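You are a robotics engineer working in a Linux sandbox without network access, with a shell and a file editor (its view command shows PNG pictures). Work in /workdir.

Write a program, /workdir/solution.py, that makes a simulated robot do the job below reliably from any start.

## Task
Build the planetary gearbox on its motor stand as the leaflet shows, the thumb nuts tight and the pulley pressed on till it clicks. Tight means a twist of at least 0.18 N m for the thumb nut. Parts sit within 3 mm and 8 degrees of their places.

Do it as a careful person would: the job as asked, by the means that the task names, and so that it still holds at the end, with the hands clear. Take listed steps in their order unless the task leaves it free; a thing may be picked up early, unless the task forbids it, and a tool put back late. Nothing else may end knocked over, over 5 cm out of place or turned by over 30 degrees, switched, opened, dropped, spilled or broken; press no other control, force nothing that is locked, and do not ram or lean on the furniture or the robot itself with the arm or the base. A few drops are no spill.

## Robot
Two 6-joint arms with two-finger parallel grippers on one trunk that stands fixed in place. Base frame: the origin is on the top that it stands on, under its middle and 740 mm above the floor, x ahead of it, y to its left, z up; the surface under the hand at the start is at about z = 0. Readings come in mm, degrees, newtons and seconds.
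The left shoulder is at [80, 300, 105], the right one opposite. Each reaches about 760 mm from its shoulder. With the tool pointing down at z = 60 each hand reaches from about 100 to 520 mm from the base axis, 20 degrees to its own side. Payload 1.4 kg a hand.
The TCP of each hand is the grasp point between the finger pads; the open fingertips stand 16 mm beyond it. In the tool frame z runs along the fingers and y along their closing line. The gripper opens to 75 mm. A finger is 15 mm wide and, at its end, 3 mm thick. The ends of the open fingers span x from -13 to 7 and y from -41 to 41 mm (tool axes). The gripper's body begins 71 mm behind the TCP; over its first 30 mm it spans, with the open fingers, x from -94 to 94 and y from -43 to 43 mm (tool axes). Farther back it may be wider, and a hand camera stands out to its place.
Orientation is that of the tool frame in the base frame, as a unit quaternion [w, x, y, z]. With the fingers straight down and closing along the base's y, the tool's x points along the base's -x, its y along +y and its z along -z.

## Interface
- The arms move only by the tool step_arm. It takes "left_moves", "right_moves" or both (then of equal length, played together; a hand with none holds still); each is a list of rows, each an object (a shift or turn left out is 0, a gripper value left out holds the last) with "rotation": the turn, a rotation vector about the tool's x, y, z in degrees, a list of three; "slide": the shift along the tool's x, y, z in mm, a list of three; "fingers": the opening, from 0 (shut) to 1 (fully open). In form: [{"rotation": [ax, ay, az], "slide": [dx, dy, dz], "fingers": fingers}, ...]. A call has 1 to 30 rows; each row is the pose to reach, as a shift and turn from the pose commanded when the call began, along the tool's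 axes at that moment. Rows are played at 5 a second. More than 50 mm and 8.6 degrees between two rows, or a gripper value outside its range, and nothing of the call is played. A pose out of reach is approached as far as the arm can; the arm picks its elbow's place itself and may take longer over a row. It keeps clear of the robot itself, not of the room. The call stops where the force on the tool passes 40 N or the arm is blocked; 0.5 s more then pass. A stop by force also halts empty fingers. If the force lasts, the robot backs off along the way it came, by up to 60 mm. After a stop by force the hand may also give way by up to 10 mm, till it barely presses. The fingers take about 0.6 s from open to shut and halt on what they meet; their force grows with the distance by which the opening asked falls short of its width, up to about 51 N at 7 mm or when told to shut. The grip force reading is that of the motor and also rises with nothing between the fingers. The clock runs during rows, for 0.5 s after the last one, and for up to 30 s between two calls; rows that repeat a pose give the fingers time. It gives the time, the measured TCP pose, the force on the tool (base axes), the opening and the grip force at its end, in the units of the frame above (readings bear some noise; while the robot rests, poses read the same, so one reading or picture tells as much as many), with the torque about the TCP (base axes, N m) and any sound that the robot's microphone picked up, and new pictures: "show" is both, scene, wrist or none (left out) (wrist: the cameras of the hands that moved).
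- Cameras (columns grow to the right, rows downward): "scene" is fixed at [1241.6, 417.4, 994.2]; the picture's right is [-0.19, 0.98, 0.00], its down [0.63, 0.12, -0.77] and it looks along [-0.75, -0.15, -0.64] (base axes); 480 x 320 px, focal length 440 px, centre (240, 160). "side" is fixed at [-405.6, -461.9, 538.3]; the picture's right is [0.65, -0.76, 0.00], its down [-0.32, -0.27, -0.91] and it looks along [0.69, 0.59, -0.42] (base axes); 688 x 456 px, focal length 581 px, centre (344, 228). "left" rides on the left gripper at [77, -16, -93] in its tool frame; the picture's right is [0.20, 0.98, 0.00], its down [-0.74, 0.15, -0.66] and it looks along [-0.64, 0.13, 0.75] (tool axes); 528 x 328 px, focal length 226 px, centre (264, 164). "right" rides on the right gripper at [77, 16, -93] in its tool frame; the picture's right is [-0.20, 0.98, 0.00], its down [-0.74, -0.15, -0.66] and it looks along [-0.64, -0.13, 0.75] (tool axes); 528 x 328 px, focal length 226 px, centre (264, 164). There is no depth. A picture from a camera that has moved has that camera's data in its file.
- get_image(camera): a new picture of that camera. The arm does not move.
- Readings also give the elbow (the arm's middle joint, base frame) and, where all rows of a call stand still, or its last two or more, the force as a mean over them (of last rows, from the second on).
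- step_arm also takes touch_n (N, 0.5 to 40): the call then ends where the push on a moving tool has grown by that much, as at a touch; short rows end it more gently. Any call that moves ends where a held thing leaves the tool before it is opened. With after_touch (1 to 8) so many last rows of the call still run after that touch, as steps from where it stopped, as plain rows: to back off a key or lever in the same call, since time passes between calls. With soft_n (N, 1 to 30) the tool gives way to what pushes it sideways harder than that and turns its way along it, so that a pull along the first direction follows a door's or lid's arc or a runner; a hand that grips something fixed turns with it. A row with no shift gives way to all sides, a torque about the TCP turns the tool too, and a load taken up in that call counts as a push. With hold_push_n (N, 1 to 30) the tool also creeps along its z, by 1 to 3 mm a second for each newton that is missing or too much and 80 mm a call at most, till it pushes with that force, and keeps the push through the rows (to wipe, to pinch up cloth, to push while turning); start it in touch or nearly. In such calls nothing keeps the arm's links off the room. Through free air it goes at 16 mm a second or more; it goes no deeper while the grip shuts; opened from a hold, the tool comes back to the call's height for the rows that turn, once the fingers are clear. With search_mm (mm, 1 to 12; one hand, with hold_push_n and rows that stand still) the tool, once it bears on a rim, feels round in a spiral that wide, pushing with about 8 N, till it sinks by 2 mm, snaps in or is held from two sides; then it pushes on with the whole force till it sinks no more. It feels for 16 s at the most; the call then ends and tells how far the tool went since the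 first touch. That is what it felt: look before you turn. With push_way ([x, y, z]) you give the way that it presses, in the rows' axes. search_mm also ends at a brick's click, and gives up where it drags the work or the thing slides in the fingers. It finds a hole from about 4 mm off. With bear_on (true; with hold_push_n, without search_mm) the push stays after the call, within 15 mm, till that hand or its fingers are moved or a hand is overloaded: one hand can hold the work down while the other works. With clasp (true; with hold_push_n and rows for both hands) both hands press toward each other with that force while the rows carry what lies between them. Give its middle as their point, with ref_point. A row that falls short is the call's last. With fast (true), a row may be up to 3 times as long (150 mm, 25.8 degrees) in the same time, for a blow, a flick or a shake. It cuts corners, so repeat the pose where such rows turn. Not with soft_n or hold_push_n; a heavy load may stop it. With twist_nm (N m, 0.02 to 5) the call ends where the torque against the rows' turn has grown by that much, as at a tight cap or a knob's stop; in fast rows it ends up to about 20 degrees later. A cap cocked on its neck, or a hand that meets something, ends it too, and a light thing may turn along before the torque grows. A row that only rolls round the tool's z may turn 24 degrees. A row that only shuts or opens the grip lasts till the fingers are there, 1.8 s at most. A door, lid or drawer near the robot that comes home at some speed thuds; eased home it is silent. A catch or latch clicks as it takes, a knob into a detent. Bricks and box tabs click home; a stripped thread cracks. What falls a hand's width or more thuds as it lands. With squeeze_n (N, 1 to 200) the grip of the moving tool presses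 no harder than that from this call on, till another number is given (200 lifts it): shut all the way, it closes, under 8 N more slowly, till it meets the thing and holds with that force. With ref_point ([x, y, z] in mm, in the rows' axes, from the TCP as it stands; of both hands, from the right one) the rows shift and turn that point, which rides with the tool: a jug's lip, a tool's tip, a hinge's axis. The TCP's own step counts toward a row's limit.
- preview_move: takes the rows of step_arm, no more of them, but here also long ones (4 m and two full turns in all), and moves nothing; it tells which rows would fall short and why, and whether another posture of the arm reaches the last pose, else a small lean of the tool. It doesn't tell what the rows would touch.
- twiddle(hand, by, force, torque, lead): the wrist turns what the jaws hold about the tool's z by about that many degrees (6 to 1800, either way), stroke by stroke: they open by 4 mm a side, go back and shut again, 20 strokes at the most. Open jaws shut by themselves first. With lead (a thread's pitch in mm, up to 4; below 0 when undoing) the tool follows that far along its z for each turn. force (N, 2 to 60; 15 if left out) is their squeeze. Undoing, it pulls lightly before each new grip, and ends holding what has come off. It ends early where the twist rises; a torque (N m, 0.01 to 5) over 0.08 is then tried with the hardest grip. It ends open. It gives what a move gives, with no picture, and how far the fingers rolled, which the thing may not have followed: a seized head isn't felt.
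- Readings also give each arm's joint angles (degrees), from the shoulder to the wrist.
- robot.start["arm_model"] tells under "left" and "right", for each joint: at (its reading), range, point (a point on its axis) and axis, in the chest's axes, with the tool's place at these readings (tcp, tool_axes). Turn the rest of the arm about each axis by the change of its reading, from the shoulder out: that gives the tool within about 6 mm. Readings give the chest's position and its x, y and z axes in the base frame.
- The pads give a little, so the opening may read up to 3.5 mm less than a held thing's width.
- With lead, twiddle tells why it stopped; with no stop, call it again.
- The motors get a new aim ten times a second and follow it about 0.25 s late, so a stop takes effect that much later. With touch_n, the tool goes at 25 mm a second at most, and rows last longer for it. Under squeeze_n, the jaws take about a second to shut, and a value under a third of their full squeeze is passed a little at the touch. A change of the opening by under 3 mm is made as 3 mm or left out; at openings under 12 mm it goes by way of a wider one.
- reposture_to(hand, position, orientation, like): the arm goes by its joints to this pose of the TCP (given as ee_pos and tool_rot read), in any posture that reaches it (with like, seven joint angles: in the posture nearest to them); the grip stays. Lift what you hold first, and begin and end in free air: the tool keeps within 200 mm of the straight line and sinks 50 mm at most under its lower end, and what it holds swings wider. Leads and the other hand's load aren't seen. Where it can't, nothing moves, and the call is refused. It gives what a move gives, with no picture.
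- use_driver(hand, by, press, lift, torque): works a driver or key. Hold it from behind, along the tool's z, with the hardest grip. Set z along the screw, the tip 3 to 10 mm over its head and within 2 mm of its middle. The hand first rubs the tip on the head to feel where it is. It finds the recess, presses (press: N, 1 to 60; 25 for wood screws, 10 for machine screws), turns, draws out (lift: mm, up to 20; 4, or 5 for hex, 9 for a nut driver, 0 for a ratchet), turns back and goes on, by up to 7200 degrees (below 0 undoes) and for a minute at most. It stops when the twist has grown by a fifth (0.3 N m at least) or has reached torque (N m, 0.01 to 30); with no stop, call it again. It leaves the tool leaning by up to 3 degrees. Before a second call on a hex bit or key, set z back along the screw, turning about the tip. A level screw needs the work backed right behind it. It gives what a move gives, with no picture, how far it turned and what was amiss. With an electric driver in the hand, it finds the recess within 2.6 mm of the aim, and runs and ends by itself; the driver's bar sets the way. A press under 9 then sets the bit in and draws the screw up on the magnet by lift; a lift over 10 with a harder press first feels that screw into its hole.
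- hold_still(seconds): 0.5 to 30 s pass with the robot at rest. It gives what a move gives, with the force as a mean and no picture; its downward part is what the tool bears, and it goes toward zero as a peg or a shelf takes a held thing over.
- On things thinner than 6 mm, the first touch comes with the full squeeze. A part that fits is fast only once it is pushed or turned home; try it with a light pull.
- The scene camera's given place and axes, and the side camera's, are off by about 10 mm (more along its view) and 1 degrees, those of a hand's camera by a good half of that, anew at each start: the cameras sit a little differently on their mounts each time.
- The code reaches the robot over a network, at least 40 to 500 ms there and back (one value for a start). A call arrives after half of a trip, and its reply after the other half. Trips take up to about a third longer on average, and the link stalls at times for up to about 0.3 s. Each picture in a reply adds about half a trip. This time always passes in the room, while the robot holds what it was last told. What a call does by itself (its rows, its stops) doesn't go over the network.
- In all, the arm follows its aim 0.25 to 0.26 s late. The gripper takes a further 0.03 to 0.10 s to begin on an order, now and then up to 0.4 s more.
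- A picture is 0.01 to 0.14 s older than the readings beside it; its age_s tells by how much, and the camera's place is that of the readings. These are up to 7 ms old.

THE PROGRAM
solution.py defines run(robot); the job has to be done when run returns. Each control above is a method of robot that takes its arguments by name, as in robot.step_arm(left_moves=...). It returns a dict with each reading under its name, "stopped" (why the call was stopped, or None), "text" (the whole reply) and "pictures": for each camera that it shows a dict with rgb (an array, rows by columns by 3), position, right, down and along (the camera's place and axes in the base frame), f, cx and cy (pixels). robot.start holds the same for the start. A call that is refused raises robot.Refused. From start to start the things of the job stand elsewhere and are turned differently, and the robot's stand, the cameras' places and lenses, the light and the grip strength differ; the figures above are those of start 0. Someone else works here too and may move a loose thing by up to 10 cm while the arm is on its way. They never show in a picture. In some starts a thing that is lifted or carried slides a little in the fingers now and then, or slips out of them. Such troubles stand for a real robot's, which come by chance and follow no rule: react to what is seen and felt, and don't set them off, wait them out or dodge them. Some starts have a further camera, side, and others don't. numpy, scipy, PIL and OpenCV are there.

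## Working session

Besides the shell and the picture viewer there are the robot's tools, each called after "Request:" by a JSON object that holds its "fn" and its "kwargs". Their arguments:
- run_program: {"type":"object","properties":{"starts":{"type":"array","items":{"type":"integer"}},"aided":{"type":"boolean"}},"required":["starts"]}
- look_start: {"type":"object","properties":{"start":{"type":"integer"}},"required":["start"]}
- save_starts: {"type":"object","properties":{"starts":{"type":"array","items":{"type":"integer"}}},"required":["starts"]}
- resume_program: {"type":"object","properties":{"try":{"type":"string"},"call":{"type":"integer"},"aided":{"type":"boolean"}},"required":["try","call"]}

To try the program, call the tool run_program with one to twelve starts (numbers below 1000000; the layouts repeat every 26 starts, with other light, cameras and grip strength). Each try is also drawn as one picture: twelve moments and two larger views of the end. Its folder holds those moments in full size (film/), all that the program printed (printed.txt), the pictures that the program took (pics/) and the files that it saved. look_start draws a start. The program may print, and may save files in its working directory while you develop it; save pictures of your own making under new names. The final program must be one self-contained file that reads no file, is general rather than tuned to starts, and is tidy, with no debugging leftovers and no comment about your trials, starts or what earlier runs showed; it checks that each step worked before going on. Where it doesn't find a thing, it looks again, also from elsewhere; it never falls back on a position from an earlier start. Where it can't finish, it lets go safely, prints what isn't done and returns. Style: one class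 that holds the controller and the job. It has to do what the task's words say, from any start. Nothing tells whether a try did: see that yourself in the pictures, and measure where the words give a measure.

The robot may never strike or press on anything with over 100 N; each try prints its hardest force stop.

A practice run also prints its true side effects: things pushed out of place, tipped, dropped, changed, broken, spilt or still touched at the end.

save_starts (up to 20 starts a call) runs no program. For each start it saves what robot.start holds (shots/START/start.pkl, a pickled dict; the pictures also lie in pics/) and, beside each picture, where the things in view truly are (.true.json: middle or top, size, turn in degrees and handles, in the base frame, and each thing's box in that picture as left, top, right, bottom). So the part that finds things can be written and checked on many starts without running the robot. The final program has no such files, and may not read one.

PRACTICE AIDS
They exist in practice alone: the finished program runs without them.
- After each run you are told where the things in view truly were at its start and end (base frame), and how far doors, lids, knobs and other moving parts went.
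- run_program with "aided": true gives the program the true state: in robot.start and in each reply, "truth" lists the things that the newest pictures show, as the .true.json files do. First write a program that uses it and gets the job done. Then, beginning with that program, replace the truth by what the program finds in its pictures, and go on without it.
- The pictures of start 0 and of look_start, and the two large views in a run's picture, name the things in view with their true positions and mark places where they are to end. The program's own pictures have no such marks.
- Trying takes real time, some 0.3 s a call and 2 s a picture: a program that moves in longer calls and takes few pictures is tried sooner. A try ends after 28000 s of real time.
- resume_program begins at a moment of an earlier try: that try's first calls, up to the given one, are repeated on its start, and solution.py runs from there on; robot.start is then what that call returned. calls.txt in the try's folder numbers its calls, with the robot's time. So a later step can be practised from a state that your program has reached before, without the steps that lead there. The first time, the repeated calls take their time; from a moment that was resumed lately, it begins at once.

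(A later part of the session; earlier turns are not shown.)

```bash
cd /workdir && cat src/a_head.py src/b_shapes.py src/c_hand.py
```

```text
"""Builds the planetary gearbox on its motor stand.

The hand cameras find the parts by colour and measure them by fitting edge
models. One Kalman filter holds the places of all parts and the errors of both
arms. Lengths are in mm, joint angles in degrees, small turns in radians.
"""
import functools
import itertools
from types import SimpleNamespace as Record

import cv2
import numpy as np
from scipy.sparse.csgraph import dijkstra
from scipy.spatial import cKDTree
from scipy.spatial.transform import Rotation

cv2.setNumThreads(1)

# ---------------------------------------------------------------- poses


def length(v):
    return np.sqrt(np.einsum('...i,...i', v, v))


def unit(v):
    return v / (length(v)[..., None] + 1e-12)


def wrap(angle, period):
    return (angle + period / 2) % period - period / 2


def cross_matrix(v):
    return np.cross(np.eye(3), np.asarray(v)[..., None, :])


def pose(step):
    """The pose of a shift and a rotation vector, or the poses of many."""
    step = np.array(step, float)
    T = np.zeros(step.shape[:-1] + (4, 4))
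    T[..., :3, :3] = Rotation.from_rotvec(step.reshape(-1, 6)[:, 3:]).as_matrix().reshape(T.shape[:-2] + (3, 3))
    T[..., :3, 3] = step[..., :3]
    T[..., 3, 3] = 1
    return T


def place(x=0., y=0., z=0., yaw=0.):
    x, y, z, yaw = np.broadcast_arrays(x, y, z, yaw)
    return pose(np.stack([x, y, z, 0 * x, 0 * x, np.radians(yaw)], -1))


def axes_pose(axes, origin):
    U, _, V = np.linalg.svd(np.transpose(axes))
    T = place(*origin)
    T[:3, :3] = U @ V
    return T


inv = np.linalg.inv


def gap(A, B):
    """The shift and rotation vector from pose A to pose B, in A's axes."""
    D = inv(A) @ B
    turn = Rotation.from_matrix(D[..., :3, :3].reshape(-1, 3, 3)).as_rotvec()
    return np.concatenate([D[..., :3, 3], turn.reshape(D.shape[:-2] + (3,))], -1)


def apply(T, points):
    return points @ np.swapaxes(T[..., :3, :3], -1, -2) + T[..., None, :3, 3]


def adjoint(T):
    R = T[:3, :3]
    return np.block([[R, cross_matrix(T[:3, 3]) @ R], [np.zeros((3, 3)), R]])


def yaw_of(T):
    return np.degrees(np.arctan2(T[..., 1, 0], T[..., 0, 0]))


def tilt_of(T):
    return np.degrees(np.arccos(np.clip(T[..., 2, 2], -1, 1)))


def spread(*sigmas):
    """Variances of three shifts (mm) and three turns (degrees)."""
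    return np.r_[sigmas[:3], np.radians(sigmas[3:])] ** 2


def polar(radius, angle):
    return np.stack([radius * np.cos(np.radians(angle)), radius * np.sin(np.radians(angle))], -1)


# ---------------------------------------------------------------- the parts

THIRDS = np.array([0., 120., 240.])
STUDS, PINS = polar(58, THIRDS), polar(30, THIRDS)
DECK, STAGE, STUD_TOP = 56., 24.5, 122.
# The leaflet's steps: the part, which earlier one carries it (0 is the stand), where on that one, how high and how
# turned, and how far above its seat it begins to engage. Carriers and planets are turned relative to the stand.
LEAFLET = [('carrier', 0, (0, 0), DECK, 60, 4.5), ('sun', 0, (0, 0), DECK + 4.5, 0, 13),
           *[('planet', 1, pin, 4.3, 15, 18.7) for pin in PINS], ('ring', 0, (0, 0), DECK, 0, 66),
           ('geared plate', 1, (0, 0), 18.8, 0, 4.5), ('carrier', 7, (0, 0), 4.3, 60, 19),
           *[('planet', 8, pin, 4.3, 15, 18.7) for pin in PINS], ('ring', 0, (0, 0), DECK + STAGE, 0, 41.5),
           ('output plate', 8, (0, 0), 18.8, 0, 4.5), ('cover', 0, (0, 0), DECK + 2 * STAGE, 0, 17),
           *[('nut', 14, stud, 5, 0, 12) for stud in STUDS],
           ('bearing', 14, (0, 0), 5, 0, 24), ('pulley', 13, (0, 0), 21, 0, 15)]
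# How far above its seat the sliding fit of a part ends; from there on it is screwed or pressed.
RELEASE = {'nut': 6., 'bearing': 18., 'pulley': 9.}
PITCH, TIGHT = 1., 0.18
MAT, PLAIN, RED, ORANGE, YELLOW, BLUE = range(6)
KINDRED = {PLAIN: [PLAIN], RED: [RED], BLUE: [BLUE], ORANGE: [ORANGE, YELLOW], YELLOW: [YELLOW, ORANGE]}


def circle(radius, at=(0, 0), n=36):
    return polar(radius, np.arange(n) * 360 / n) + at


def threefold(outline):
    return np.vstack([outline @ place(yaw=a)[:2, :2].T for a in THIRDS])


def triangle(reach, corner):
    return threefold(polar(corner, np.linspace(-60, 60, 9)) + (reach, 0))


def lugged_disc():
    return threefold(np.vstack([polar(8.05, np.linspace(-90, 90, 11)) + STUDS[0],
                                polar(53, np.linspace(8.74, 111.26, 28))]))


def loft(rings, hole=False, blind=False, creased=True, weight=1.):
    """A solid or a hole through stacked outlines; weight tells how well its edges show."""
    return Record(rings=np.array(rings, float), hole=hole, blind=blind, creased=creased, weight=weight)


def prism(outline, *heights, **options):
    return loft([np.c_[outline, np.full(len(outline), z)] for z in heights], **options)


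def post(radius, at, foot, top, chamfer, n=24, **options):
    profile = (radius, foot), (radius, top - chamfer), (radius - chamfer, top)
    return loft([np.c_[circle(r, at, n), np.full(n, z)] for r, z in profile], **options)


def teeth(count, root, tip, widths, foot, top, turn=0., weight=0.6):
    def section(z, narrowing, slope):
        side = np.array([[r, -w / 2 * narrowing, z + slope * k] for r, w, k in
                         zip((root, (root + tip) / 2, tip), widths, (0, 0.5, 1))])
        return np.vstack([side, side[::-1] * (1, -1, 1)])[::1 if tip > root else -1]
    rings = np.array([section(foot, 0.1, 1.4), section(foot + 1.8, 1, 0),
                      section(top - 1.8, 1, 0), section(top, 0.1, -1.4)])
    return [loft(apply(place(yaw=turn + 360 * i / count), rings), creased=False, weight=weight)
            for i in range(count)]


def gear(foot, top):
    return [prism(circle(12), foot, top)] + teeth(12, 12, 17.05, (3.7, 2.9, 1.7), foot, top)


def holed_plate():
    return [prism(triangle(30, 9.2), 0, 4)] + [prism(circle(5.05, p, 24), 0, 4, hole=True) for p in PINS]


def stud_holes(top):
    return [prism(circle(3.3, s, 16), 0, top, hole=True) for s in STUDS]


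def across(width, height, turns, at=(0, 0), cost=0.):
    """Grips: the middle, the fingertips' height, the turn of the closing line, the width and a cost."""
    return [(*at, height, turn, width, cost) for turn in turns]


def catalogue():
    """Every kind of part: its solids, colour, number, period of symmetry and grips."""
    any_way, tooth_gaps = np.arange(0, 360, 15), np.arange(15, 360, 30)
    gear_grips = across(33.5, 4.5, tooth_gaps) + across(33.5, 7.5, tooth_gaps, cost=0.7)
    arc = np.linspace(-26.6, 26.6, 4)
    window = np.vstack([polar(42.85, arc), polar(21, arc[::-1])])
    return {
        'stand': Record(
            colour=PLAIN, count=1, period=120, grips=[],
            lofts=[prism(triangle(58, 16), 0, 6, weight=0.5), prism(circle(30), 6, 48, weight=0),
                   prism(lugged_disc(), 48, DECK), prism(circle(17.7), DECK, DECK + 4.5),
                   post(5.55, (0, 0), DECK + 4.5, 73.2, 1.1, n=6)]
            + [prism(circle(7, s, 24), 6, 48, weight=0.3) for s in STUDS]
            + [post(2.85, s, DECK, STUD_TOP, 0.8, weight=0.6) for s in STUDS]),
        'carrier': Record(
            colour=PLAIN, count=2, period=120,
            lofts=[prism(triangle(30, 9.2), 0, 4.2), prism(circle(18.15, n=48), 0, 4.2, hole=True)]
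            + [post(4.85, p, 4.2, 23, 1.3, creased=False) for p in PINS],
            grips=[g for a, p in zip(THIRDS, PINS) for g in
                   across(61.7, 11, (a + 90, a + 270), -p / 2) + across(9.7, 9, any_way[::2], p, cost=3)]),
        'sun': Record(
            colour=YELLOW, count=1, period=60, grips=gear_grips,
            lofts=gear(0, 14) + [prism(circle(5.82, n=6), 0, 14, hole=True, weight=1.5)]),
        'planet': Record(
            colour=RED, count=6, period=30, grips=gear_grips,
            lofts=gear(0, 14) + [prism(circle(5.05, n=24), 0, 14, hole=True)]),
        'ring': Record(
            colour=BLUE, count=2, period=120,
            lofts=[prism(lugged_disc(), 0, STAGE), prism(circle(47.9, n=72), 0, STAGE, hole=True, weight=0.5)]
            + stud_holes(STAGE) + teeth(36, 47.9, 43, (4.8, 3.6, 1.9), 0, STAGE, weight=0.2),
            grips=[g for a in range(5, 360, 10) if abs(wrap(a, 120)) > 20
                   for z, cost in ((13, 0), (17.5, 1.5)) for g in across(11, z, (a, a + 180), polar(47.7, a), cost)]),
        'geared plate': Record(
            colour=YELLOW, count=1, period=120, grips=across(33.5, 12.5, tooth_gaps),
            lofts=holed_plate() + [prism(circle(17.9, n=48), 4, 8.5, weight=0.4)] + gear(8.5, 23.5)),
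        'output plate': Record(
            colour=ORANGE, count=1, period=120, grips=across(14, 18, any_way),
            lofts=holed_plate() + [post(7, (0, 0), 4, 35.7, 1, creased=False)]),
        'cover': Record(
            colour=PLAIN, count=1, period=120, grips=across(42, 6.5, any_way),
            lofts=[prism(lugged_disc(), 0, 5), prism(circle(21, n=48), 5, 13),
                   prism(circle(16.2, n=48), 5, 13, hole=True, blind=True), prism(circle(8.85), 0, 5, hole=True)]
            + stud_holes(5) + [prism(window @ place(yaw=a + 60)[:2, :2].T, 0, 5, hole=True) for a in THIRDS]),
        'nut': Record(
            colour=PLAIN, count=3, period=0, grips=across(25.5, 3.5, any_way),
            lofts=[prism(circle(7.1), 0, 4.3, weight=0.2), prism(circle(12.7), 4.3, 13.2),
                   prism(circle(4.6, n=16), 13.2, 13.3, weight=1.5),
                   prism(circle(3.2, n=16), 0, 13.3, hole=True, weight=1.5)]),
        'bearing': Record(
            colour=PLAIN, count=1, period=0, grips=across(32, 3, any_way),
            lofts=[prism(circle(16.05, n=48), 0, 9), prism(circle(13.25), 8.9, 9, hole=True),
                   prism(circle(9.95), 8.9, 9), prism(circle(7.35), 0, 9, hole=True)]),
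        'pulley': Record(
            colour=PLAIN, count=1, period=0, grips=across(40, 3, any_way),
            lofts=[prism(circle(20.1, n=48), 0, 1.5), prism(circle(17, n=48), 1.5, 16.5, weight=0.3),
                   prism(circle(20.1, n=48), 16.5, 18), prism(circle(7.35), 0, 18, hole=True)]),
    }


def edge_model(lofts, step=1.5):
    """Points on the edges of the solids, with their direction and the normals of both faces."""
    rows = []
    for solid in lofts:
        S = solid.rings[:, ::-1] if solid.hole else solid.rings
        N = np.roll(S, -1, 1)
        walls = unit(np.cross(N[:-1] - S[:-1] + N[1:] - S[1:], S[1:] - S[:-1] + N[1:] - N[:-1]))
        up = np.zeros_like(walls[:1]) + (0, 0, 1)
        faces = np.concatenate([up if solid.blind else -up, walls, up])
        for rim, group in (1, (S, N, faces[:-1], faces[1:])), (0, (S[:-1], S[1:], np.roll(walls, 1, 1), walls)):
            A, B, one, other = (x.reshape(-1, 3) for x in group)
            crease = ((one * other).sum(1) < 0.8) & bool(solid.creased and rim)
            size = length(B - A)
            count = np.maximum(1, np.round(size / step)).astype(int)
            weight = solid.weight * np.minimum(size / count / step, 1) * np.where(one[:, 2] < -0.99, 0.5, 1)
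            i = np.repeat(np.arange(len(A)), count * (size > 0.3) * (weight > 0))
            t = (np.arange(len(i)) - np.searchsorted(i, i) + 0.5) / count[i]
            rows.append(np.c_[A[i] + (B - A)[i] * t[:, None], unit(B - A)[i], one[i], other[i], crease[i], weight[i]])
    E = np.vstack(rows)
    return Record(points=E[:, :3], ways=E[:, 3:6], one=E[:, 6:9], other=E[:, 9:12],
                  crease=E[:, 12] > 0, weights=E[:, 13])


def build_shape(kind):
    """Adds to a catalogue entry its edges, half-millimetre voxels, surface and top faces."""
    shape = Record(**vars(kind), **vars(edge_model(kind.lofts)))
    corners = np.vstack([solid.rings.reshape(-1, 3) for solid in kind.lofts])
    shape.low, shape.high = corners.min(0) - 1, corners.max(0) + 1
    shape.radius, shape.height = length(corners[:, :2]).max(), corners[:, 2].max()
    shape.hull = np.vstack([solid.rings[:, ::2].reshape(-1, 3) for solid in kind.lofts if not solid.hole])
    V = np.zeros(np.ceil((shape.high - shape.low) * 2).astype(int)[::-1], np.uint8)
    for solid in kind.lofts:
        levels = solid.rings[:, :, 2].mean(1)
        for k, z in enumerate(shape.low[2] + (np.arange(len(V)) + 0.5) / 2):
            if levels[0] <= z < levels[-1]:
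                j = np.searchsorted(levels, z, 'right') - 1
                t = (z - levels[j]) / (levels[j + 1] - levels[j])
                outline = (solid.rings[j] * (1 - t) + solid.rings[j + 1] * t - shape.low)[:, :2]
                cv2.fillPoly(V[k], [np.round((outline * 2 - 0.5) * 16).astype(np.int32)], int(not solid.hole), shift=4)

    def core(voxels, size=3):
        inner = np.array([cv2.erode(layer, np.ones((size, size), np.uint8)) for layer in voxels])
        inner[1:-1] &= inner[:-2] & inner[2:]
        return inner

    coarse = np.ascontiguousarray(V[::2, ::2, ::2])
    surface = np.argwhere(coarse > core(coarse))[:, ::-1] + shape.low + 0.25
    shape.tree = cKDTree(surface)
    shape.sparse = surface[np.unique(np.floor(surface / 7), axis=0, return_index=True)[1]]
    top = (len(coarse) - coarse[::-1].argmax(0)) * coarse.any(0)
    top = top.astype(np.uint8)
    flat = np.argwhere((top > 0) & (cv2.erode(top, np.ones((3, 3))) == top))
    flat = flat[::len(flat) // 150 + 1]
    shape.skin = np.c_[flat[:, ::-1], top[tuple(flat.T)] - 2] + shape.low + 0.25
    shape.voxels = core(V).view(bool)
    return shape


def hidden(shape, points, eye):
    """Which of the points the shape hides from the eye, all in the shape's frame."""
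    rays = unit(eye - points)
    rays = np.where(np.abs(rays) < 1e-6, 1e-6, rays)
    a, b = (shape.low - points) / rays, (shape.high - points) / rays
    enter, leave = np.maximum(np.minimum(a, b).max(1), 0.6), np.maximum(a, b).min(1)
    result = np.zeros(len(points), bool)
    i = np.nonzero(leave > enter)[0]
    if len(i):
        samples = np.linspace(0, 1, int(min((leave - enter)[i].max() / 0.9 + 2, 110)))
        t = (enter[i, None] + (leave - enter)[i, None] * samples).astype(np.float32)
        start, way = np.float32(2 * (points[i] - shape.low)), np.float32(2 * rays[i])
        cells = [np.clip((start[:, c, None] + way[:, c, None] * t).astype(np.int32), 0, shape.voxels.shape[2 - c] - 1)
                 for c in (2, 1, 0)]
        result[i] = shape.voxels[tuple(cells)].any(1)
    return result


# ---------------------------------------------------------------- the robot

JOINTS = [0, 1, 3, 4, 5, 6]
FRICTION = np.array([0.3, 0.8, 0.5, 0.6, 0.75, 0.45])  # degrees of command that a joint ignores
STIFFNESS = np.array([80, 80, 80, 10, 10, 10]) * 1000.  # N mm a radian
SAG = np.array([0.1, 0.4, 0.6, 0.6, 0.2, 0.2])  # degrees by which a joint may give unread as the arm stretches
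FULL_OPENING, FULL_SQUEEZE = 75., 200
TILTS = (-36, -28, -15, 0, 10, 20, 30, 38, 45)
DRAWN_IN, REARED = (-25., 112., 82., 90., 0.), (-25., 72., 84., 90., 0.)  # postures of all joints but the first
DOWN = np.diag([-1., 1., -1., 1.])
# Sections of a finger in the tool frame: z, back and front x, inner and outer y.
FINGER = np.array([[-63, -84.4, 0.0, 3.9, 29.3], [-51, -67.0, 4.4, 3.2, 25.1], [-36, -51.2, 6.4, 2.4, 17.1],
                   [-21, -37.5, 6.0, 1.3, 11.0], [-9, -26.7, 5.5, 0.6, 7.0], [-1, -19.8, 5.8, 0.2, 5.6],
                   [5, -14.2, 5.8, 0, 4.5], [10, -9.7, 5.9, 0, 3.6], [15, -5.0, 5.8, 0, 2.7]])
TIP = np.array([0.4, 0., 15.])
PINCH = np.array([-1.5, 0., 10.])
# Spheres (x, y, z, radius) round the gripper's body, and round the mast between the arms.
GRIPPER = np.array([[-44, 0, -130, 42], [-44, 0, -90, 32], [25, 0, -115, 16]]
                   + [[x, y, -82, 22] for x in (-74, -44, -12) for y in (-28, 0, 28)], float)
MAST = np.array([[*p, 25, 27] for p in circle(27, n=8)] + [[0, 0, 75, 45]]
                + [[-0.3 * (z - 70), 0, z, 30] for z in range(110, 660, 25)], float)
# The coarse hulls by which the robot keeps a hand off itself: spheres on the hand (the camera's as on the right one)
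# and on a finger, and rods (two ends and a radius) on the mast.
HAND_HULL = np.array([[-49, 0, -191, 46], [-26, 0, -79, 49], [-82, -27, -74, 24], [-82, 27, -74, 24],
                      [87, 17, -111, 19], [88, 32, -102, 7]], float)
FINGER_HULL = np.array([[-5, -1, -12, 21], [-2, 15, -56, 19], [-61, -2, -60, 38]], float)
MAST_HULL = np.array([[-3, 0, 30, -3, 0, 32, 48], [10, 0, 77, -219, 0, 591, 16]], float)


def finger_rings(opening):
    rings = np.array([[[back, inner, z], [front, inner, z], [front, outer, z], [back, 0.8 * outer + 0.2 * inner, z]]
                      for z, back, front, inner, outer in FINGER]) + (0, opening / 2, 0)
    return rings, (rings * (1, -1, 1))[:, ::-1]


@functools.cache
def finger_spheres(opening):
    """Points on both fingers' surfaces, closer together towards the tips."""
    spheres = []
    for z in np.r_[np.arange(-63, -20, 7), np.arange(-16, 0, 4), 3, 6, 9, 12, 15]:
        back, front, inner, outer = (np.interp(z, FINGER[:, 0], FINGER[:, c]) for c in range(1, 5))
        radius = (outer - inner) / 2
        middle = opening / 2 + inner + radius
        row = np.linspace(back + radius, front - radius, int((front - back) / (radius + 1.5)) + 1)
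        spheres += [[x, side * middle, min(z, TIP[2] - radius), radius] for x in row for side in (-1, 1)]
    return np.array(spheres)


def leant(tilt):
    """The tool's turn when it points down, leant about its closing line so that it reaches farther."""
    return DOWN @ pose([0, 0, 0, 0, -np.radians(tilt), 0])


def holds_of(shape):
    """The tool's poses in a part's frame, grouped by width; poses alike by the part's symmetry share a number."""
    corners, holds = finger_rings(0)[0].reshape(-1, 3), []
    for width in sorted({grip[4] for grip in shape.grips}):
        opening, rows, keys = min(width + 14, FULL_OPENING), [], {}
        fingers = finger_spheres(round(opening))
        for (x, y, z, turn, _, cost), tilt in itertools.product([g for g in shape.grips if g[4] == width], TILTS):
            lean = leant(tilt) @ place(*-PINCH)
            T = place(x, y, z - apply(lean, corners)[:, 2].min(), turn - 90) @ lean
            back = turn - turn % shape.period if shape.period else turn
            key = (*np.round(place(yaw=-back)[:2, :2] @ (x, y) + 0.001), z, turn - back, tilt)
            if (shape.tree.query(apply(T, fingers[:, :3]))[0] - fingers[:, 3]).min() > 0.8:
                rows.append((T, tilt, cost, shape.height - z, keys.setdefault(key, len(keys))))
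        T, tilt, cost, depth, alike = map(np.array, zip(*rows))
        holds.append(Record(T=T, tilt=tilt, cost=cost, depth=depth.max(), alike=alike, width=width, opening=opening))
    return holds


def within_row_limits(start, poses, pace):
    """The poses, with more put before any that is farther off than one row may go, and which pose each leads to."""
    rows, sources = [], []
    for i, (before, after) in enumerate(zip([start, *poses], poses)):
        step = gap(before, after)
        count = int(max(length(step[:3]) / 49, np.degrees(length(step[3:])) / 8.4) / pace) + 1
        rows += list(before @ pose(np.linspace(0, 1, count + 1)[1:, None] * step))
        sources += [i] * count
    return np.array(rows), sources


def chain(arm, q):
    """How each link is displaced from the arm model's posture, at joint angles q."""
    angle = np.radians(q - arm.at)[..., None, None]
    R = np.eye(3) + np.sin(angle) * arm.cross + (1 - np.cos(angle)) * (arm.cross @ arm.cross)
    T = np.zeros(R.shape[:-2] + (4, 4))
    T[..., :3, :3], T[..., 3, 3] = R, 1
    T[..., :3, 3] = arm.pivots - (R @ arm.pivots[..., None])[..., 0]
    for j in range(1, 6):
        T[..., j, :, :] = T[..., j - 1, :, :] @ T[..., j, :, :]
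    return T


def hand_hull(arm, q, opening):
    """The centres and radii of the hand's coarse hull at joint angles q."""
    finger = FINGER_HULL + (0, opening / 2, 0, 0)
    spheres = np.vstack([HAND_HULL * (1, np.sign(arm.told[1, 3]), 1, 1), finger, finger * (1, -1, 1, 1)])
    return apply(chain(arm, q)[..., 5, :, :] @ arm.home, spheres[:, :3]), spheres[:, 3]


def arm_hull(arm, q):
    """The rods round an arm's foot, shoulder and upper arm at joint angles q."""
    links = chain(arm, q) @ inv(chain(arm, np.zeros(6))) @ arm.foot
    rods = [(arm.foot, (0, -69, 37), (0, 69, 37), 39), (arm.foot, (0, 0, 96), (0, 0, 98), 54),
            (links[..., 0, :, :], (-17, -9, 130), (22, 0, 98), 39),
            (links[..., 1, :, :], (24, 0, 112), (-7, 0, 351), 37)]
    return [(*np.moveaxis(apply(T, np.array([a, b], float)), -2, 0), radius) for T, a, b, radius in rods]


def from_rod(points, a, b, radius):
    offsets, way = points - a[..., None, :], (b - a)[..., None, :]
    along = np.clip((offsets * way).sum(-1) / (way * way).sum(-1), 0, 1)
    return length(offsets - along[..., None] * way) - radius


def joint_twists(arm, links, about):
    """How the point about moves and the tool turns for a radian of each joint."""
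    axes = (links[..., :3, :3] @ arm.axes[..., None])[..., 0]
    pivots = (links[..., :3, :3] @ arm.pivots[..., None])[..., 0] + links[..., :3, 3]
    return np.swapaxes(np.concatenate([np.cross(axes, about[..., None, :] - pivots), axes], -1), -1, -2)


def solve_joints(arm, goals, q, low, high, firmness=200., rounds=25):
    """Joint angles for tool poses, begun at q, and by how much they miss; firmness weighs the turn."""
    q = np.clip(np.broadcast_to(q, goals.shape[:-2] + (6,)), low, high)
    weights = np.array([1, 1, 1, firmness, firmness, firmness])
    for _ in range(rounds):
        links = chain(arm, q)
        T = links[..., 5, :, :] @ arm.home
        miss = (T[..., :3, :3] @ gap(T, goals).reshape(q.shape[:-1] + (2, 3, 1))[..., 0].swapaxes(-1, -2))
        miss = miss.swapaxes(-1, -2).reshape(q.shape) * weights
        if np.abs(miss).max() < 0.01:
            break
        J = joint_twists(arm, links, T[..., :3, 3]) * weights[:, None]
        pull = (miss[..., None, :] @ J)[..., 0, :]
        J = J * ~(((q <= low) & (pull < 0)) | ((q >= high) & (pull > 0)))[..., None, :]
        Jt = np.swapaxes(J, -1, -2)
        damping = (20 + 10 * length(miss))[..., None, None] * np.eye(6)
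        step = np.degrees(np.linalg.solve(Jt @ J + damping, Jt @ miss[..., None]))[..., 0]
        q = np.clip(q + step / np.maximum(1, np.abs(step).max(-1, keepdims=True) / 25), low, high)
    return q, length(miss)
```

```bash
cd /workdir && cat src/d_vision.py src/e_filter.py
```

```text
# ---------------------------------------------------------------- pictures


def make_view(picture):
    """A picture with what the edge fits need of it."""
    rgb = picture['rgb'].astype(np.float32)
    image, light = (cv2.GaussianBlur(rgb ** gamma, (0, 0), 0.6) for gamma in (1, 2.2))
    gx, gy = cv2.Sobel(image, -1, 1, 0, scale=1 / 8), cv2.Sobel(image, -1, 0, 1, scale=1 / 8)
    xx, xy, yy = (gx * gx).sum(2), (gx * gy).sum(2), (gy * gy).sum(2)
    grain = np.dstack([xx - yy, 2 * xy]) / (xx + yy + 1e-3)[..., None]
    return Record(image=image, light=light, grain=grain, contrast=np.sqrt(xx + yy), focal=picture['f'],
                  centre=np.array([picture['cx'], picture['cy']]) - 0.5, free=np.ones(image.shape[:2], bool),
                  told=axes_pose([picture['right'], picture['down'], picture['along']], picture['position']))


def colour_labels(view, mat):
    """Labels each pixel by its colour beside the mat's; also gives the mat's colour in this picture."""
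    logs = np.log(cv2.GaussianBlur(view.image, (0, 0), 0.6) + 12)
    chroma = logs[..., ::2] - logs[..., 1:2]
    greenish = (chroma.sum(2) < -0.2) & (chroma[..., 0] < -0.08) & (chroma[..., 1] < 0.08) & view.free
    if greenish.mean() > 0.05:
        mat = np.median(chroma[greenish], 0)
    cast = (mat[0] - mat[1] + 0.4 * -mat.sum()) / 2
    red, blue = chroma[..., 0] - cast, chroma[..., 1] + cast
    labels = np.where(red + blue < 0.45 * mat.sum(), MAT, PLAIN).astype(np.uint8)
    labels[(blue > 0.08) & (blue - red > 0.4)] = BLUE
    warm = (red - blue > 0.4) & (red > -0.1)
    hue = blue / np.minimum(blue - red, -0.01)
    labels[warm] = np.where(hue > 0.78, YELLOW, ORANGE)[warm]
    labels[(red > 0.2) & (hue < 0.35)] = RED
    return labels, mat


def project(view, points):
    return points[..., :2] / np.maximum(points[..., 2:], 1) * view.focal + view.centre


def in_sight(view, points):
    """Which points of the camera's frame fall on the free part of the picture, and their pixels."""
    height, width = view.free.shape
    pixels = np.round(project(view, points))
    inside = (points[..., 2] > 15) & (pixels > 2).all(-1) & (pixels < (width - 3, height - 3)).all(-1)
    column, row = np.moveaxis((pixels * inside[..., None]).astype(int), -1, 0)
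    return inside & view.free[row, column], (row, column)


def outline_mask(view, groups, grow=0):
    """The pixels within the convex outline of each group of points of the camera's frame."""
    mask = np.zeros(view.free.shape, np.uint8)
    for points in groups:
        pixels = np.round(np.clip(project(view, points), -3000, 3000)).astype(np.int32)
        cv2.fillConvexPoly(mask, cv2.convexHull(pixels), 1)
    return cv2.dilate(mask, np.ones((2 * grow + 1,) * 2, np.uint8)) > 0


def unhidden(view, T, points, blockers):
    """The indices of the points of a part at T that are in sight and behind none of the blockers."""
    i = np.nonzero(in_sight(view, apply(T, points))[0])[0]
    for shape, B in blockers:
        back = inv(B)
        i = i[~hidden(shape, apply(back @ T, points[i]), back[:3, 3])]
    return i


def contour(shape, T, every=1):
    """The indices of the model's edge points that face the camera as an outline or a crease."""
    rays = unit(inv(T)[:3, 3] - shape.points)
    one, other = (shape.one * rays).sum(1) > 0, (shape.other * rays).sum(1) > 0
    showing = ((one ^ other) | (shape.crease & one)) & (np.abs((shape.ways * rays).sum(1)) < 0.95)
    return np.nonzero(showing)[0][::every]


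def edge_pixels(view, T, points, ways):
    """Where edge points lie in the picture, and their normals there."""
    pixels = project(view, apply(T, points))
    along = unit(project(view, apply(T, points + 0.1 * ways)) - pixels)
    return pixels, along[:, ::-1] * (1, -1)


def doubled(normals):
    return np.c_[normals[:, 0] ** 2 - normals[:, 1] ** 2, 2 * normals[:, 0] * normals[:, 1]]


def shift_scores(view, pixels, normals, weights, reach):
    """How well edges lie on those of the picture, for every shift up to reach."""
    if not hasattr(view, 'edges'):
        strength = view.contrast / (view.contrast + 8) * view.free
        view.edges = cv2.GaussianBlur(view.grain * np.float32(strength[..., None]), (0, 0), 1)
    low = np.floor(pixels.min(0)).astype(int)
    size = np.ceil(pixels.max(0)).astype(int) - low + 1
    template = np.zeros((size[1], size[0], 2), np.float32)
    np.add.at(template, tuple(np.round(pixels - low).astype(int).T[::-1]), doubled(normals) * weights[:, None])
    padded = cv2.copyMakeBorder(view.edges, *[reach] * 4, cv2.BORDER_CONSTANT)
    window = padded[low[1]:low[1] + size[1] + 2 * reach, low[0]:low[0] + size[0] + 2 * reach]
    return cv2.matchTemplate(window, template, cv2.TM_CCORR) / weights.sum()


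def fit_edges(view, T, points, ways, weights, prior, prior_info, widths):
    """Moves the pose T till the edge points lie on the picture's edges, matching within ever fewer pixels."""
    rows = np.arange(len(points))
    for width in widths:
        pixels, normals = edge_pixels(view, T, points, ways)
        steps = np.arange(-np.ceil(2.5 * width) - 1, np.ceil(2.5 * width) + 1.01, 0.5)
        x, y = np.float32(pixels.T[..., None] + normals.T[..., None] * steps)
        profile = cv2.remap(view.light, x, y, cv2.INTER_CUBIC, borderMode=cv2.BORDER_REPLICATE)
        slope = length(profile[:, 2:] - profile[:, :-2])
        before, peak, after = slope[:, :-2], slope[:, 1:-1], slope[:, 2:]
        is_peak = (peak >= before) & (peak > after)
        offsets = steps[2:-2] + is_peak * 0.25 * (before - after) / np.minimum(before - 2 * peak + after, -1e-6)
        agreement = (cv2.remap(view.grain, x, y, cv2.INTER_LINEAR)[:, 2:-2] * doubled(normals)[:, None]).sum(2)
        contrast = 1.1 * cv2.remap(view.contrast, x, y, cv2.INTER_LINEAR)[:, 2:-2]
        strength = is_peak * contrast ** 2 / (contrast ** 2 + 60) * np.clip(0.2 + agreement, 0, 1)
        seen = apply(T, points)
        pull = (np.c_[normals, -(normals * seen[:, :2]).sum(1) / seen[:, 2]] * view.focal / seen[:, 2:]) @ T[:3, :3]
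        J = np.c_[pull, np.cross(points, pull)]
        step, away = np.zeros(6), gap(prior, T)
        for _ in range(4):
            misses = offsets - (J @ step)[:, None]
            liking = strength * np.exp(-0.5 * (misses / width) ** 2)
            best = (liking * np.minimum(contrast, 60) ** 0.5).argmax(1)
            trust = weights * liking[rows, best]
            info, force = (J.T * trust) @ J, J.T @ (trust * misses[rows, best])
            change = np.linalg.solve(info + prior_info, force - prior_info @ (away + step))
            step += change
        T = T @ pose(step)
    away = gap(prior, T)
    return Record(T=T, info=info, force=force - info @ change, score=trust.sum() / weights.sum(),
                  surprise=away @ prior_info @ away)


def finger_edges(opening, eye):
    """The fingers' outline as seen from the eye: points and directions in the tool frame."""
    model = edge_model([loft(rings[1:], creased=False) for rings in finger_rings(opening)], 2.)
    i = contour(model, place(*-eye))
    i = i[model.points[i, 2] > FINGER[1, 0] + 0.1]
    return model.points[i], model.ways[i]


def find_mount(shots, told):
    """The camera's pose on the tool, from pictures of the fingers at known openings."""
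    def outline(view, opening, T):
        points, ways = finger_edges(opening, inv(T)[:3, 3])
        i = in_sight(view, apply(T, points))[0]
        return points[i], ways[i], np.ones(i.sum())

    trials = []
    for depth in range(-27, 28, 3):
        T, scores = place(z=depth) @ inv(told), 0
        for view, opening in shots:
            points, ways, weights = outline(view, opening, T)
            scores = scores + shift_scores(view, *edge_pixels(view, T, points, ways), weights * (points[:, 2] > -35), 34)
        shift = (np.array(np.unravel_index(scores.argmax(), scores.shape))[::-1] - 34) * T[2, 3] / view.focal
        trials.append((scores.max(), place(*shift) @ T))
    T = max(trials, key=lambda trial: trial[0])[1]
    to_camera = adjoint(inv(told))
    prior_info = to_camera.T @ np.diag(1 / spread(4, 4, 9, 0.4, 0.4, 0.4)) @ to_camera
    for width in 4, 3, 2, 1.5, 1, 0.8, 0.8:
        fits = [fit_edges(view, T, *outline(view, opening, T), T, 1e9 * np.eye(6), [width]) for view, opening in shots]
        T = T @ pose(np.linalg.solve(sum(f.info for f in fits) + prior_info,
                                     sum(f.force for f in fits) - prior_info @ gap(inv(told), T)))
    return inv(T)


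def mask_hand(view, mount, opening):
    """Takes the gripper out of the free part of a hand camera's picture."""
    groups = [rings[k:k + 2].reshape(-1, 3) for rings in finger_rings(opening) for k in range(len(FINGER) - 1)]
    groups.append(np.array(list(itertools.product((-96, 12), (-70, 70), (-100, -64))), float))
    view.free &= ~outline_mask(view, [apply(inv(mount), points) for points in groups], 2)


# ---------------------------------------------------------------- the job

SLOTS = 44
CELL = 10.
HOVER = 14.
HANDY = 600.  # up to how far from an arm's foot any part can be gripped
BRIM, OVERHEAD = 20., 290.  # how far things beside the mat may jut over its edge, and how high they mostly are
SEATED = 2.6  # a part that seems no higher than this over its seat is home
# How a part may have shifted unnoticed since it was last seen.
ON_MAT, IN_SEAT = np.diag(spread(2, 2, 0, 0, 0, 3)), np.diag(spread(0.2, 0.2, 0.2, 0.2, 0.2, 2))
GRID = np.stack(np.meshgrid(np.arange(-700, 1000, CELL), np.arange(-1100, 1100, CELL), [0.], indexing='ij'), -1)[:, :, 0]


def cell_of(points):
    cells = np.round((points[..., :2] - GRID[0, 0, :2]) / CELL).astype(int)
    return tuple(np.moveaxis(np.clip(cells, 0, np.array(GRID.shape[:2]) - 1), -1, 0))


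class Job:
    """The controller and the job. A step that may be tried anew raises RuntimeError, a vain search LookupError."""

    def __init__(self, robot):
        self.robot = robot
        self.shapes = {kind: build_shape(entry) for kind, entry in catalogue().items()}
        self.holds = {kind: holds_of(shape) for kind, shape in self.shapes.items()}
        self.covariance = np.zeros((6 * SLOTS, 6 * SLOTS))
        self.troubles = (RuntimeError, ValueError, cv2.error, robot.Refused)
        self.nodes, self.parts, self.built, self.stand, self.seat = [], [], [], None, None
        self.active, self.heard, self.spent, self.node_count, self.heading = None, '', set(), 0, 0.
        self.mat = np.zeros(GRID.shape[:2], bool)
        self.sharpness, self.searched = np.zeros((2,) + self.mat.shape)
        self.off_mat = np.zeros(self.mat.shape)
        self.random = np.random.default_rng(0)
        self.arms = [self.make_arm(side, robot.start) for side in ('left', 'right')]
        self.note(robot.start)

    def make_arm(self, side, start):
        model, chest = start['arm_model'][side], np.array(start['chest position'])
        pivots, axes = np.array(model['point'])[JOINTS] + chest, unit(np.array(model['axis'])[JOINTS])
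        low, high = np.array(model['range'])[JOINTS].T
        low[2] = 10
        foot = place(*pivots[0, :2])
        told = inv(self.read_pose(start, side)) @ make_view(start['pictures'][side]).told
        at = np.array(model['at'])[JOINTS]
        return self.add_node(
            np.eye(4), None, (0.5, 0.5, 0.5, 0.2, 0.2, 0.2), side=side, at=at, q=at, pivots=pivots, axes=axes,
            cross=cross_matrix(axes), low=low, high=high, foot=foot, told=told, mount=told, load=None,
            home=axes_pose(model['tool_axes'], model['tcp'] + chest), command=self.read_pose(start, side),
            mat_colour=np.array([-0.27, -0.16]),
            base=self.add_node(foot, None, (8, 8, 6, 0.3, 0.3, 0.3)),
            wrist=self.add_node(np.eye(4), None, (1.2, 1, 2, 0.4, 0.4, 0.4)),
            zeros=self.add_node(None, None, (1, 0.7, 0.7, 2.5, 2.5, 3.5), angles=np.zeros(6)))

    # -- the filter: every node is a pose relative to its parent, or an arm's joint zeros

    def add_node(self, T, parent, sigmas, **more):
        slot = min(set(range(SLOTS)) - {node.slot for node in self.nodes})
        self.node_count += 1
        node = Record(number=self.node_count, slot=slot, span=slice(6 * slot, 6 * slot + 6), T=T, parent=parent, **more)
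        self.nodes.append(node)
        self.reset(node, spread(*sigmas) if T is not None else np.radians(sigmas) ** 2)
        return node

    def reset(self, node, variances):
        self.covariance[node.span] = self.covariance[:, node.span] = 0
        self.covariance[node.span, node.span] = np.diag(variances)

    def loosen(self, node, *sigmas):
        self.covariance[node.span, node.span] += np.diag(spread(*sigmas))

    def links(self, arm, q):
        return arm.base.T @ inv(arm.foot) @ chain(arm, q + arm.zeros.angles)

    def tool(self, arm, q):
        """Where the tool truly is at the joint readings q."""
        return self.links(arm, q)[..., 5, :, :] @ arm.home @ arm.wrist.T @ arm.T

    def joints(self, arm, goals, q, margin=0.5, **options):
        """The joint readings at which the tool is truly at the goals, and by how much it misses."""
        zeros = arm.zeros.angles
        goals = arm.foot @ inv(arm.base.T) @ goals @ inv(arm.wrist.T @ arm.T)
        q, miss = solve_joints(arm, goals, q + zeros, arm.low + zeros + margin, arm.high + zeros - margin, **options)
        return q - zeros, miss

    def where(self, node):
        if node is None:
            return np.eye(4)
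        return self.tool(node, node.q) if node in self.arms else self.where(node.parent) @ node.T

    def twists(self, node):
        """How each of the filter's states moves a node, in the base frame."""
        J = np.zeros((6, 6 * SLOTS)) if node is None or node in self.arms else self.twists(node.parent)
        if node is not None:
            J[:, node.span] = adjoint(self.where(node))
        if node in self.arms:
            J[:, node.wrist.span] = J[:, node.span]
            J[:, node.base.span] = adjoint(node.base.T)
            J[:, node.zeros.span] = joint_twists(node, self.links(node, node.q), np.zeros(3))
        return J

    def relation(self, frame, node):
        """A node's pose in a frame (or for an arm, in its camera's), and how the states move it there."""
        origin, W = self.where(frame) @ getattr(frame, 'mount', np.eye(4)), self.where(node)
        return inv(origin) @ W, adjoint(inv(W)) @ (self.twists(node) - self.twists(frame))

    def absorb(self, frame, node, measured, info, force=0.):
        """Updates all states by one measurement of a node's pose in a frame."""
        total = np.zeros(6 * SLOTS)
        for _ in range(4):
            T, J = self.relation(frame, node)
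            PJ = self.covariance @ J.T
            gain = PJ @ inv(np.eye(6) + info @ J @ PJ)
            steps = (gain @ (force + info @ (gap(T, measured) + J @ total)) - total).reshape(-1, 6)
            total += steps.ravel()
            poses = pose(steps)
            for other in self.nodes:
                if other.T is None:
                    other.angles = other.angles + np.degrees(steps[other.slot])
                else:
                    other.T = other.T @ poses[other.slot]
            if np.abs(steps).max() < 2:
                break
        self.covariance -= gain @ info @ PJ.T
        self.covariance = (self.covariance + self.covariance.T) / 2

    def anchor(self, node, parent, turn=0.):
        """Hands a node to another parent, or turns it about its axis, keeping what is known of it."""
        W = self.where(node) @ place(yaw=turn)
        F = np.eye(6 * SLOTS)
        F[node.span] = adjoint(inv(W)) @ (self.twists(node) - self.twists(parent))
        self.covariance = F @ self.covariance @ F.T
        node.T, node.parent = inv(self.where(parent)) @ W, parent

    def assume(self, frame, node, T, *sigmas):
        self.absorb(frame, node, T, np.diag(1 / spread(*sigmas)))

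    def add_part(self, kind, T, parent=None, sigmas=(150, 150, 0.05, 0.05, 0.05, 10)):
        part = self.add_node(T, parent, sigmas, kind=kind, shape=self.shapes[kind],
                             turn_known=False, sharpest=0., told_apart=0., misses=0, slack=ON_MAT)
        self.parts.append(part)
        return part

    def forget(self, part):
        self.reset(part, np.zeros(6))
        self.parts.remove(part)
        self.nodes.remove(part)

    def loose(self, kind=None):
        return [part for part in self.parts if part.parent is None and kind in (None, part.kind)]
```

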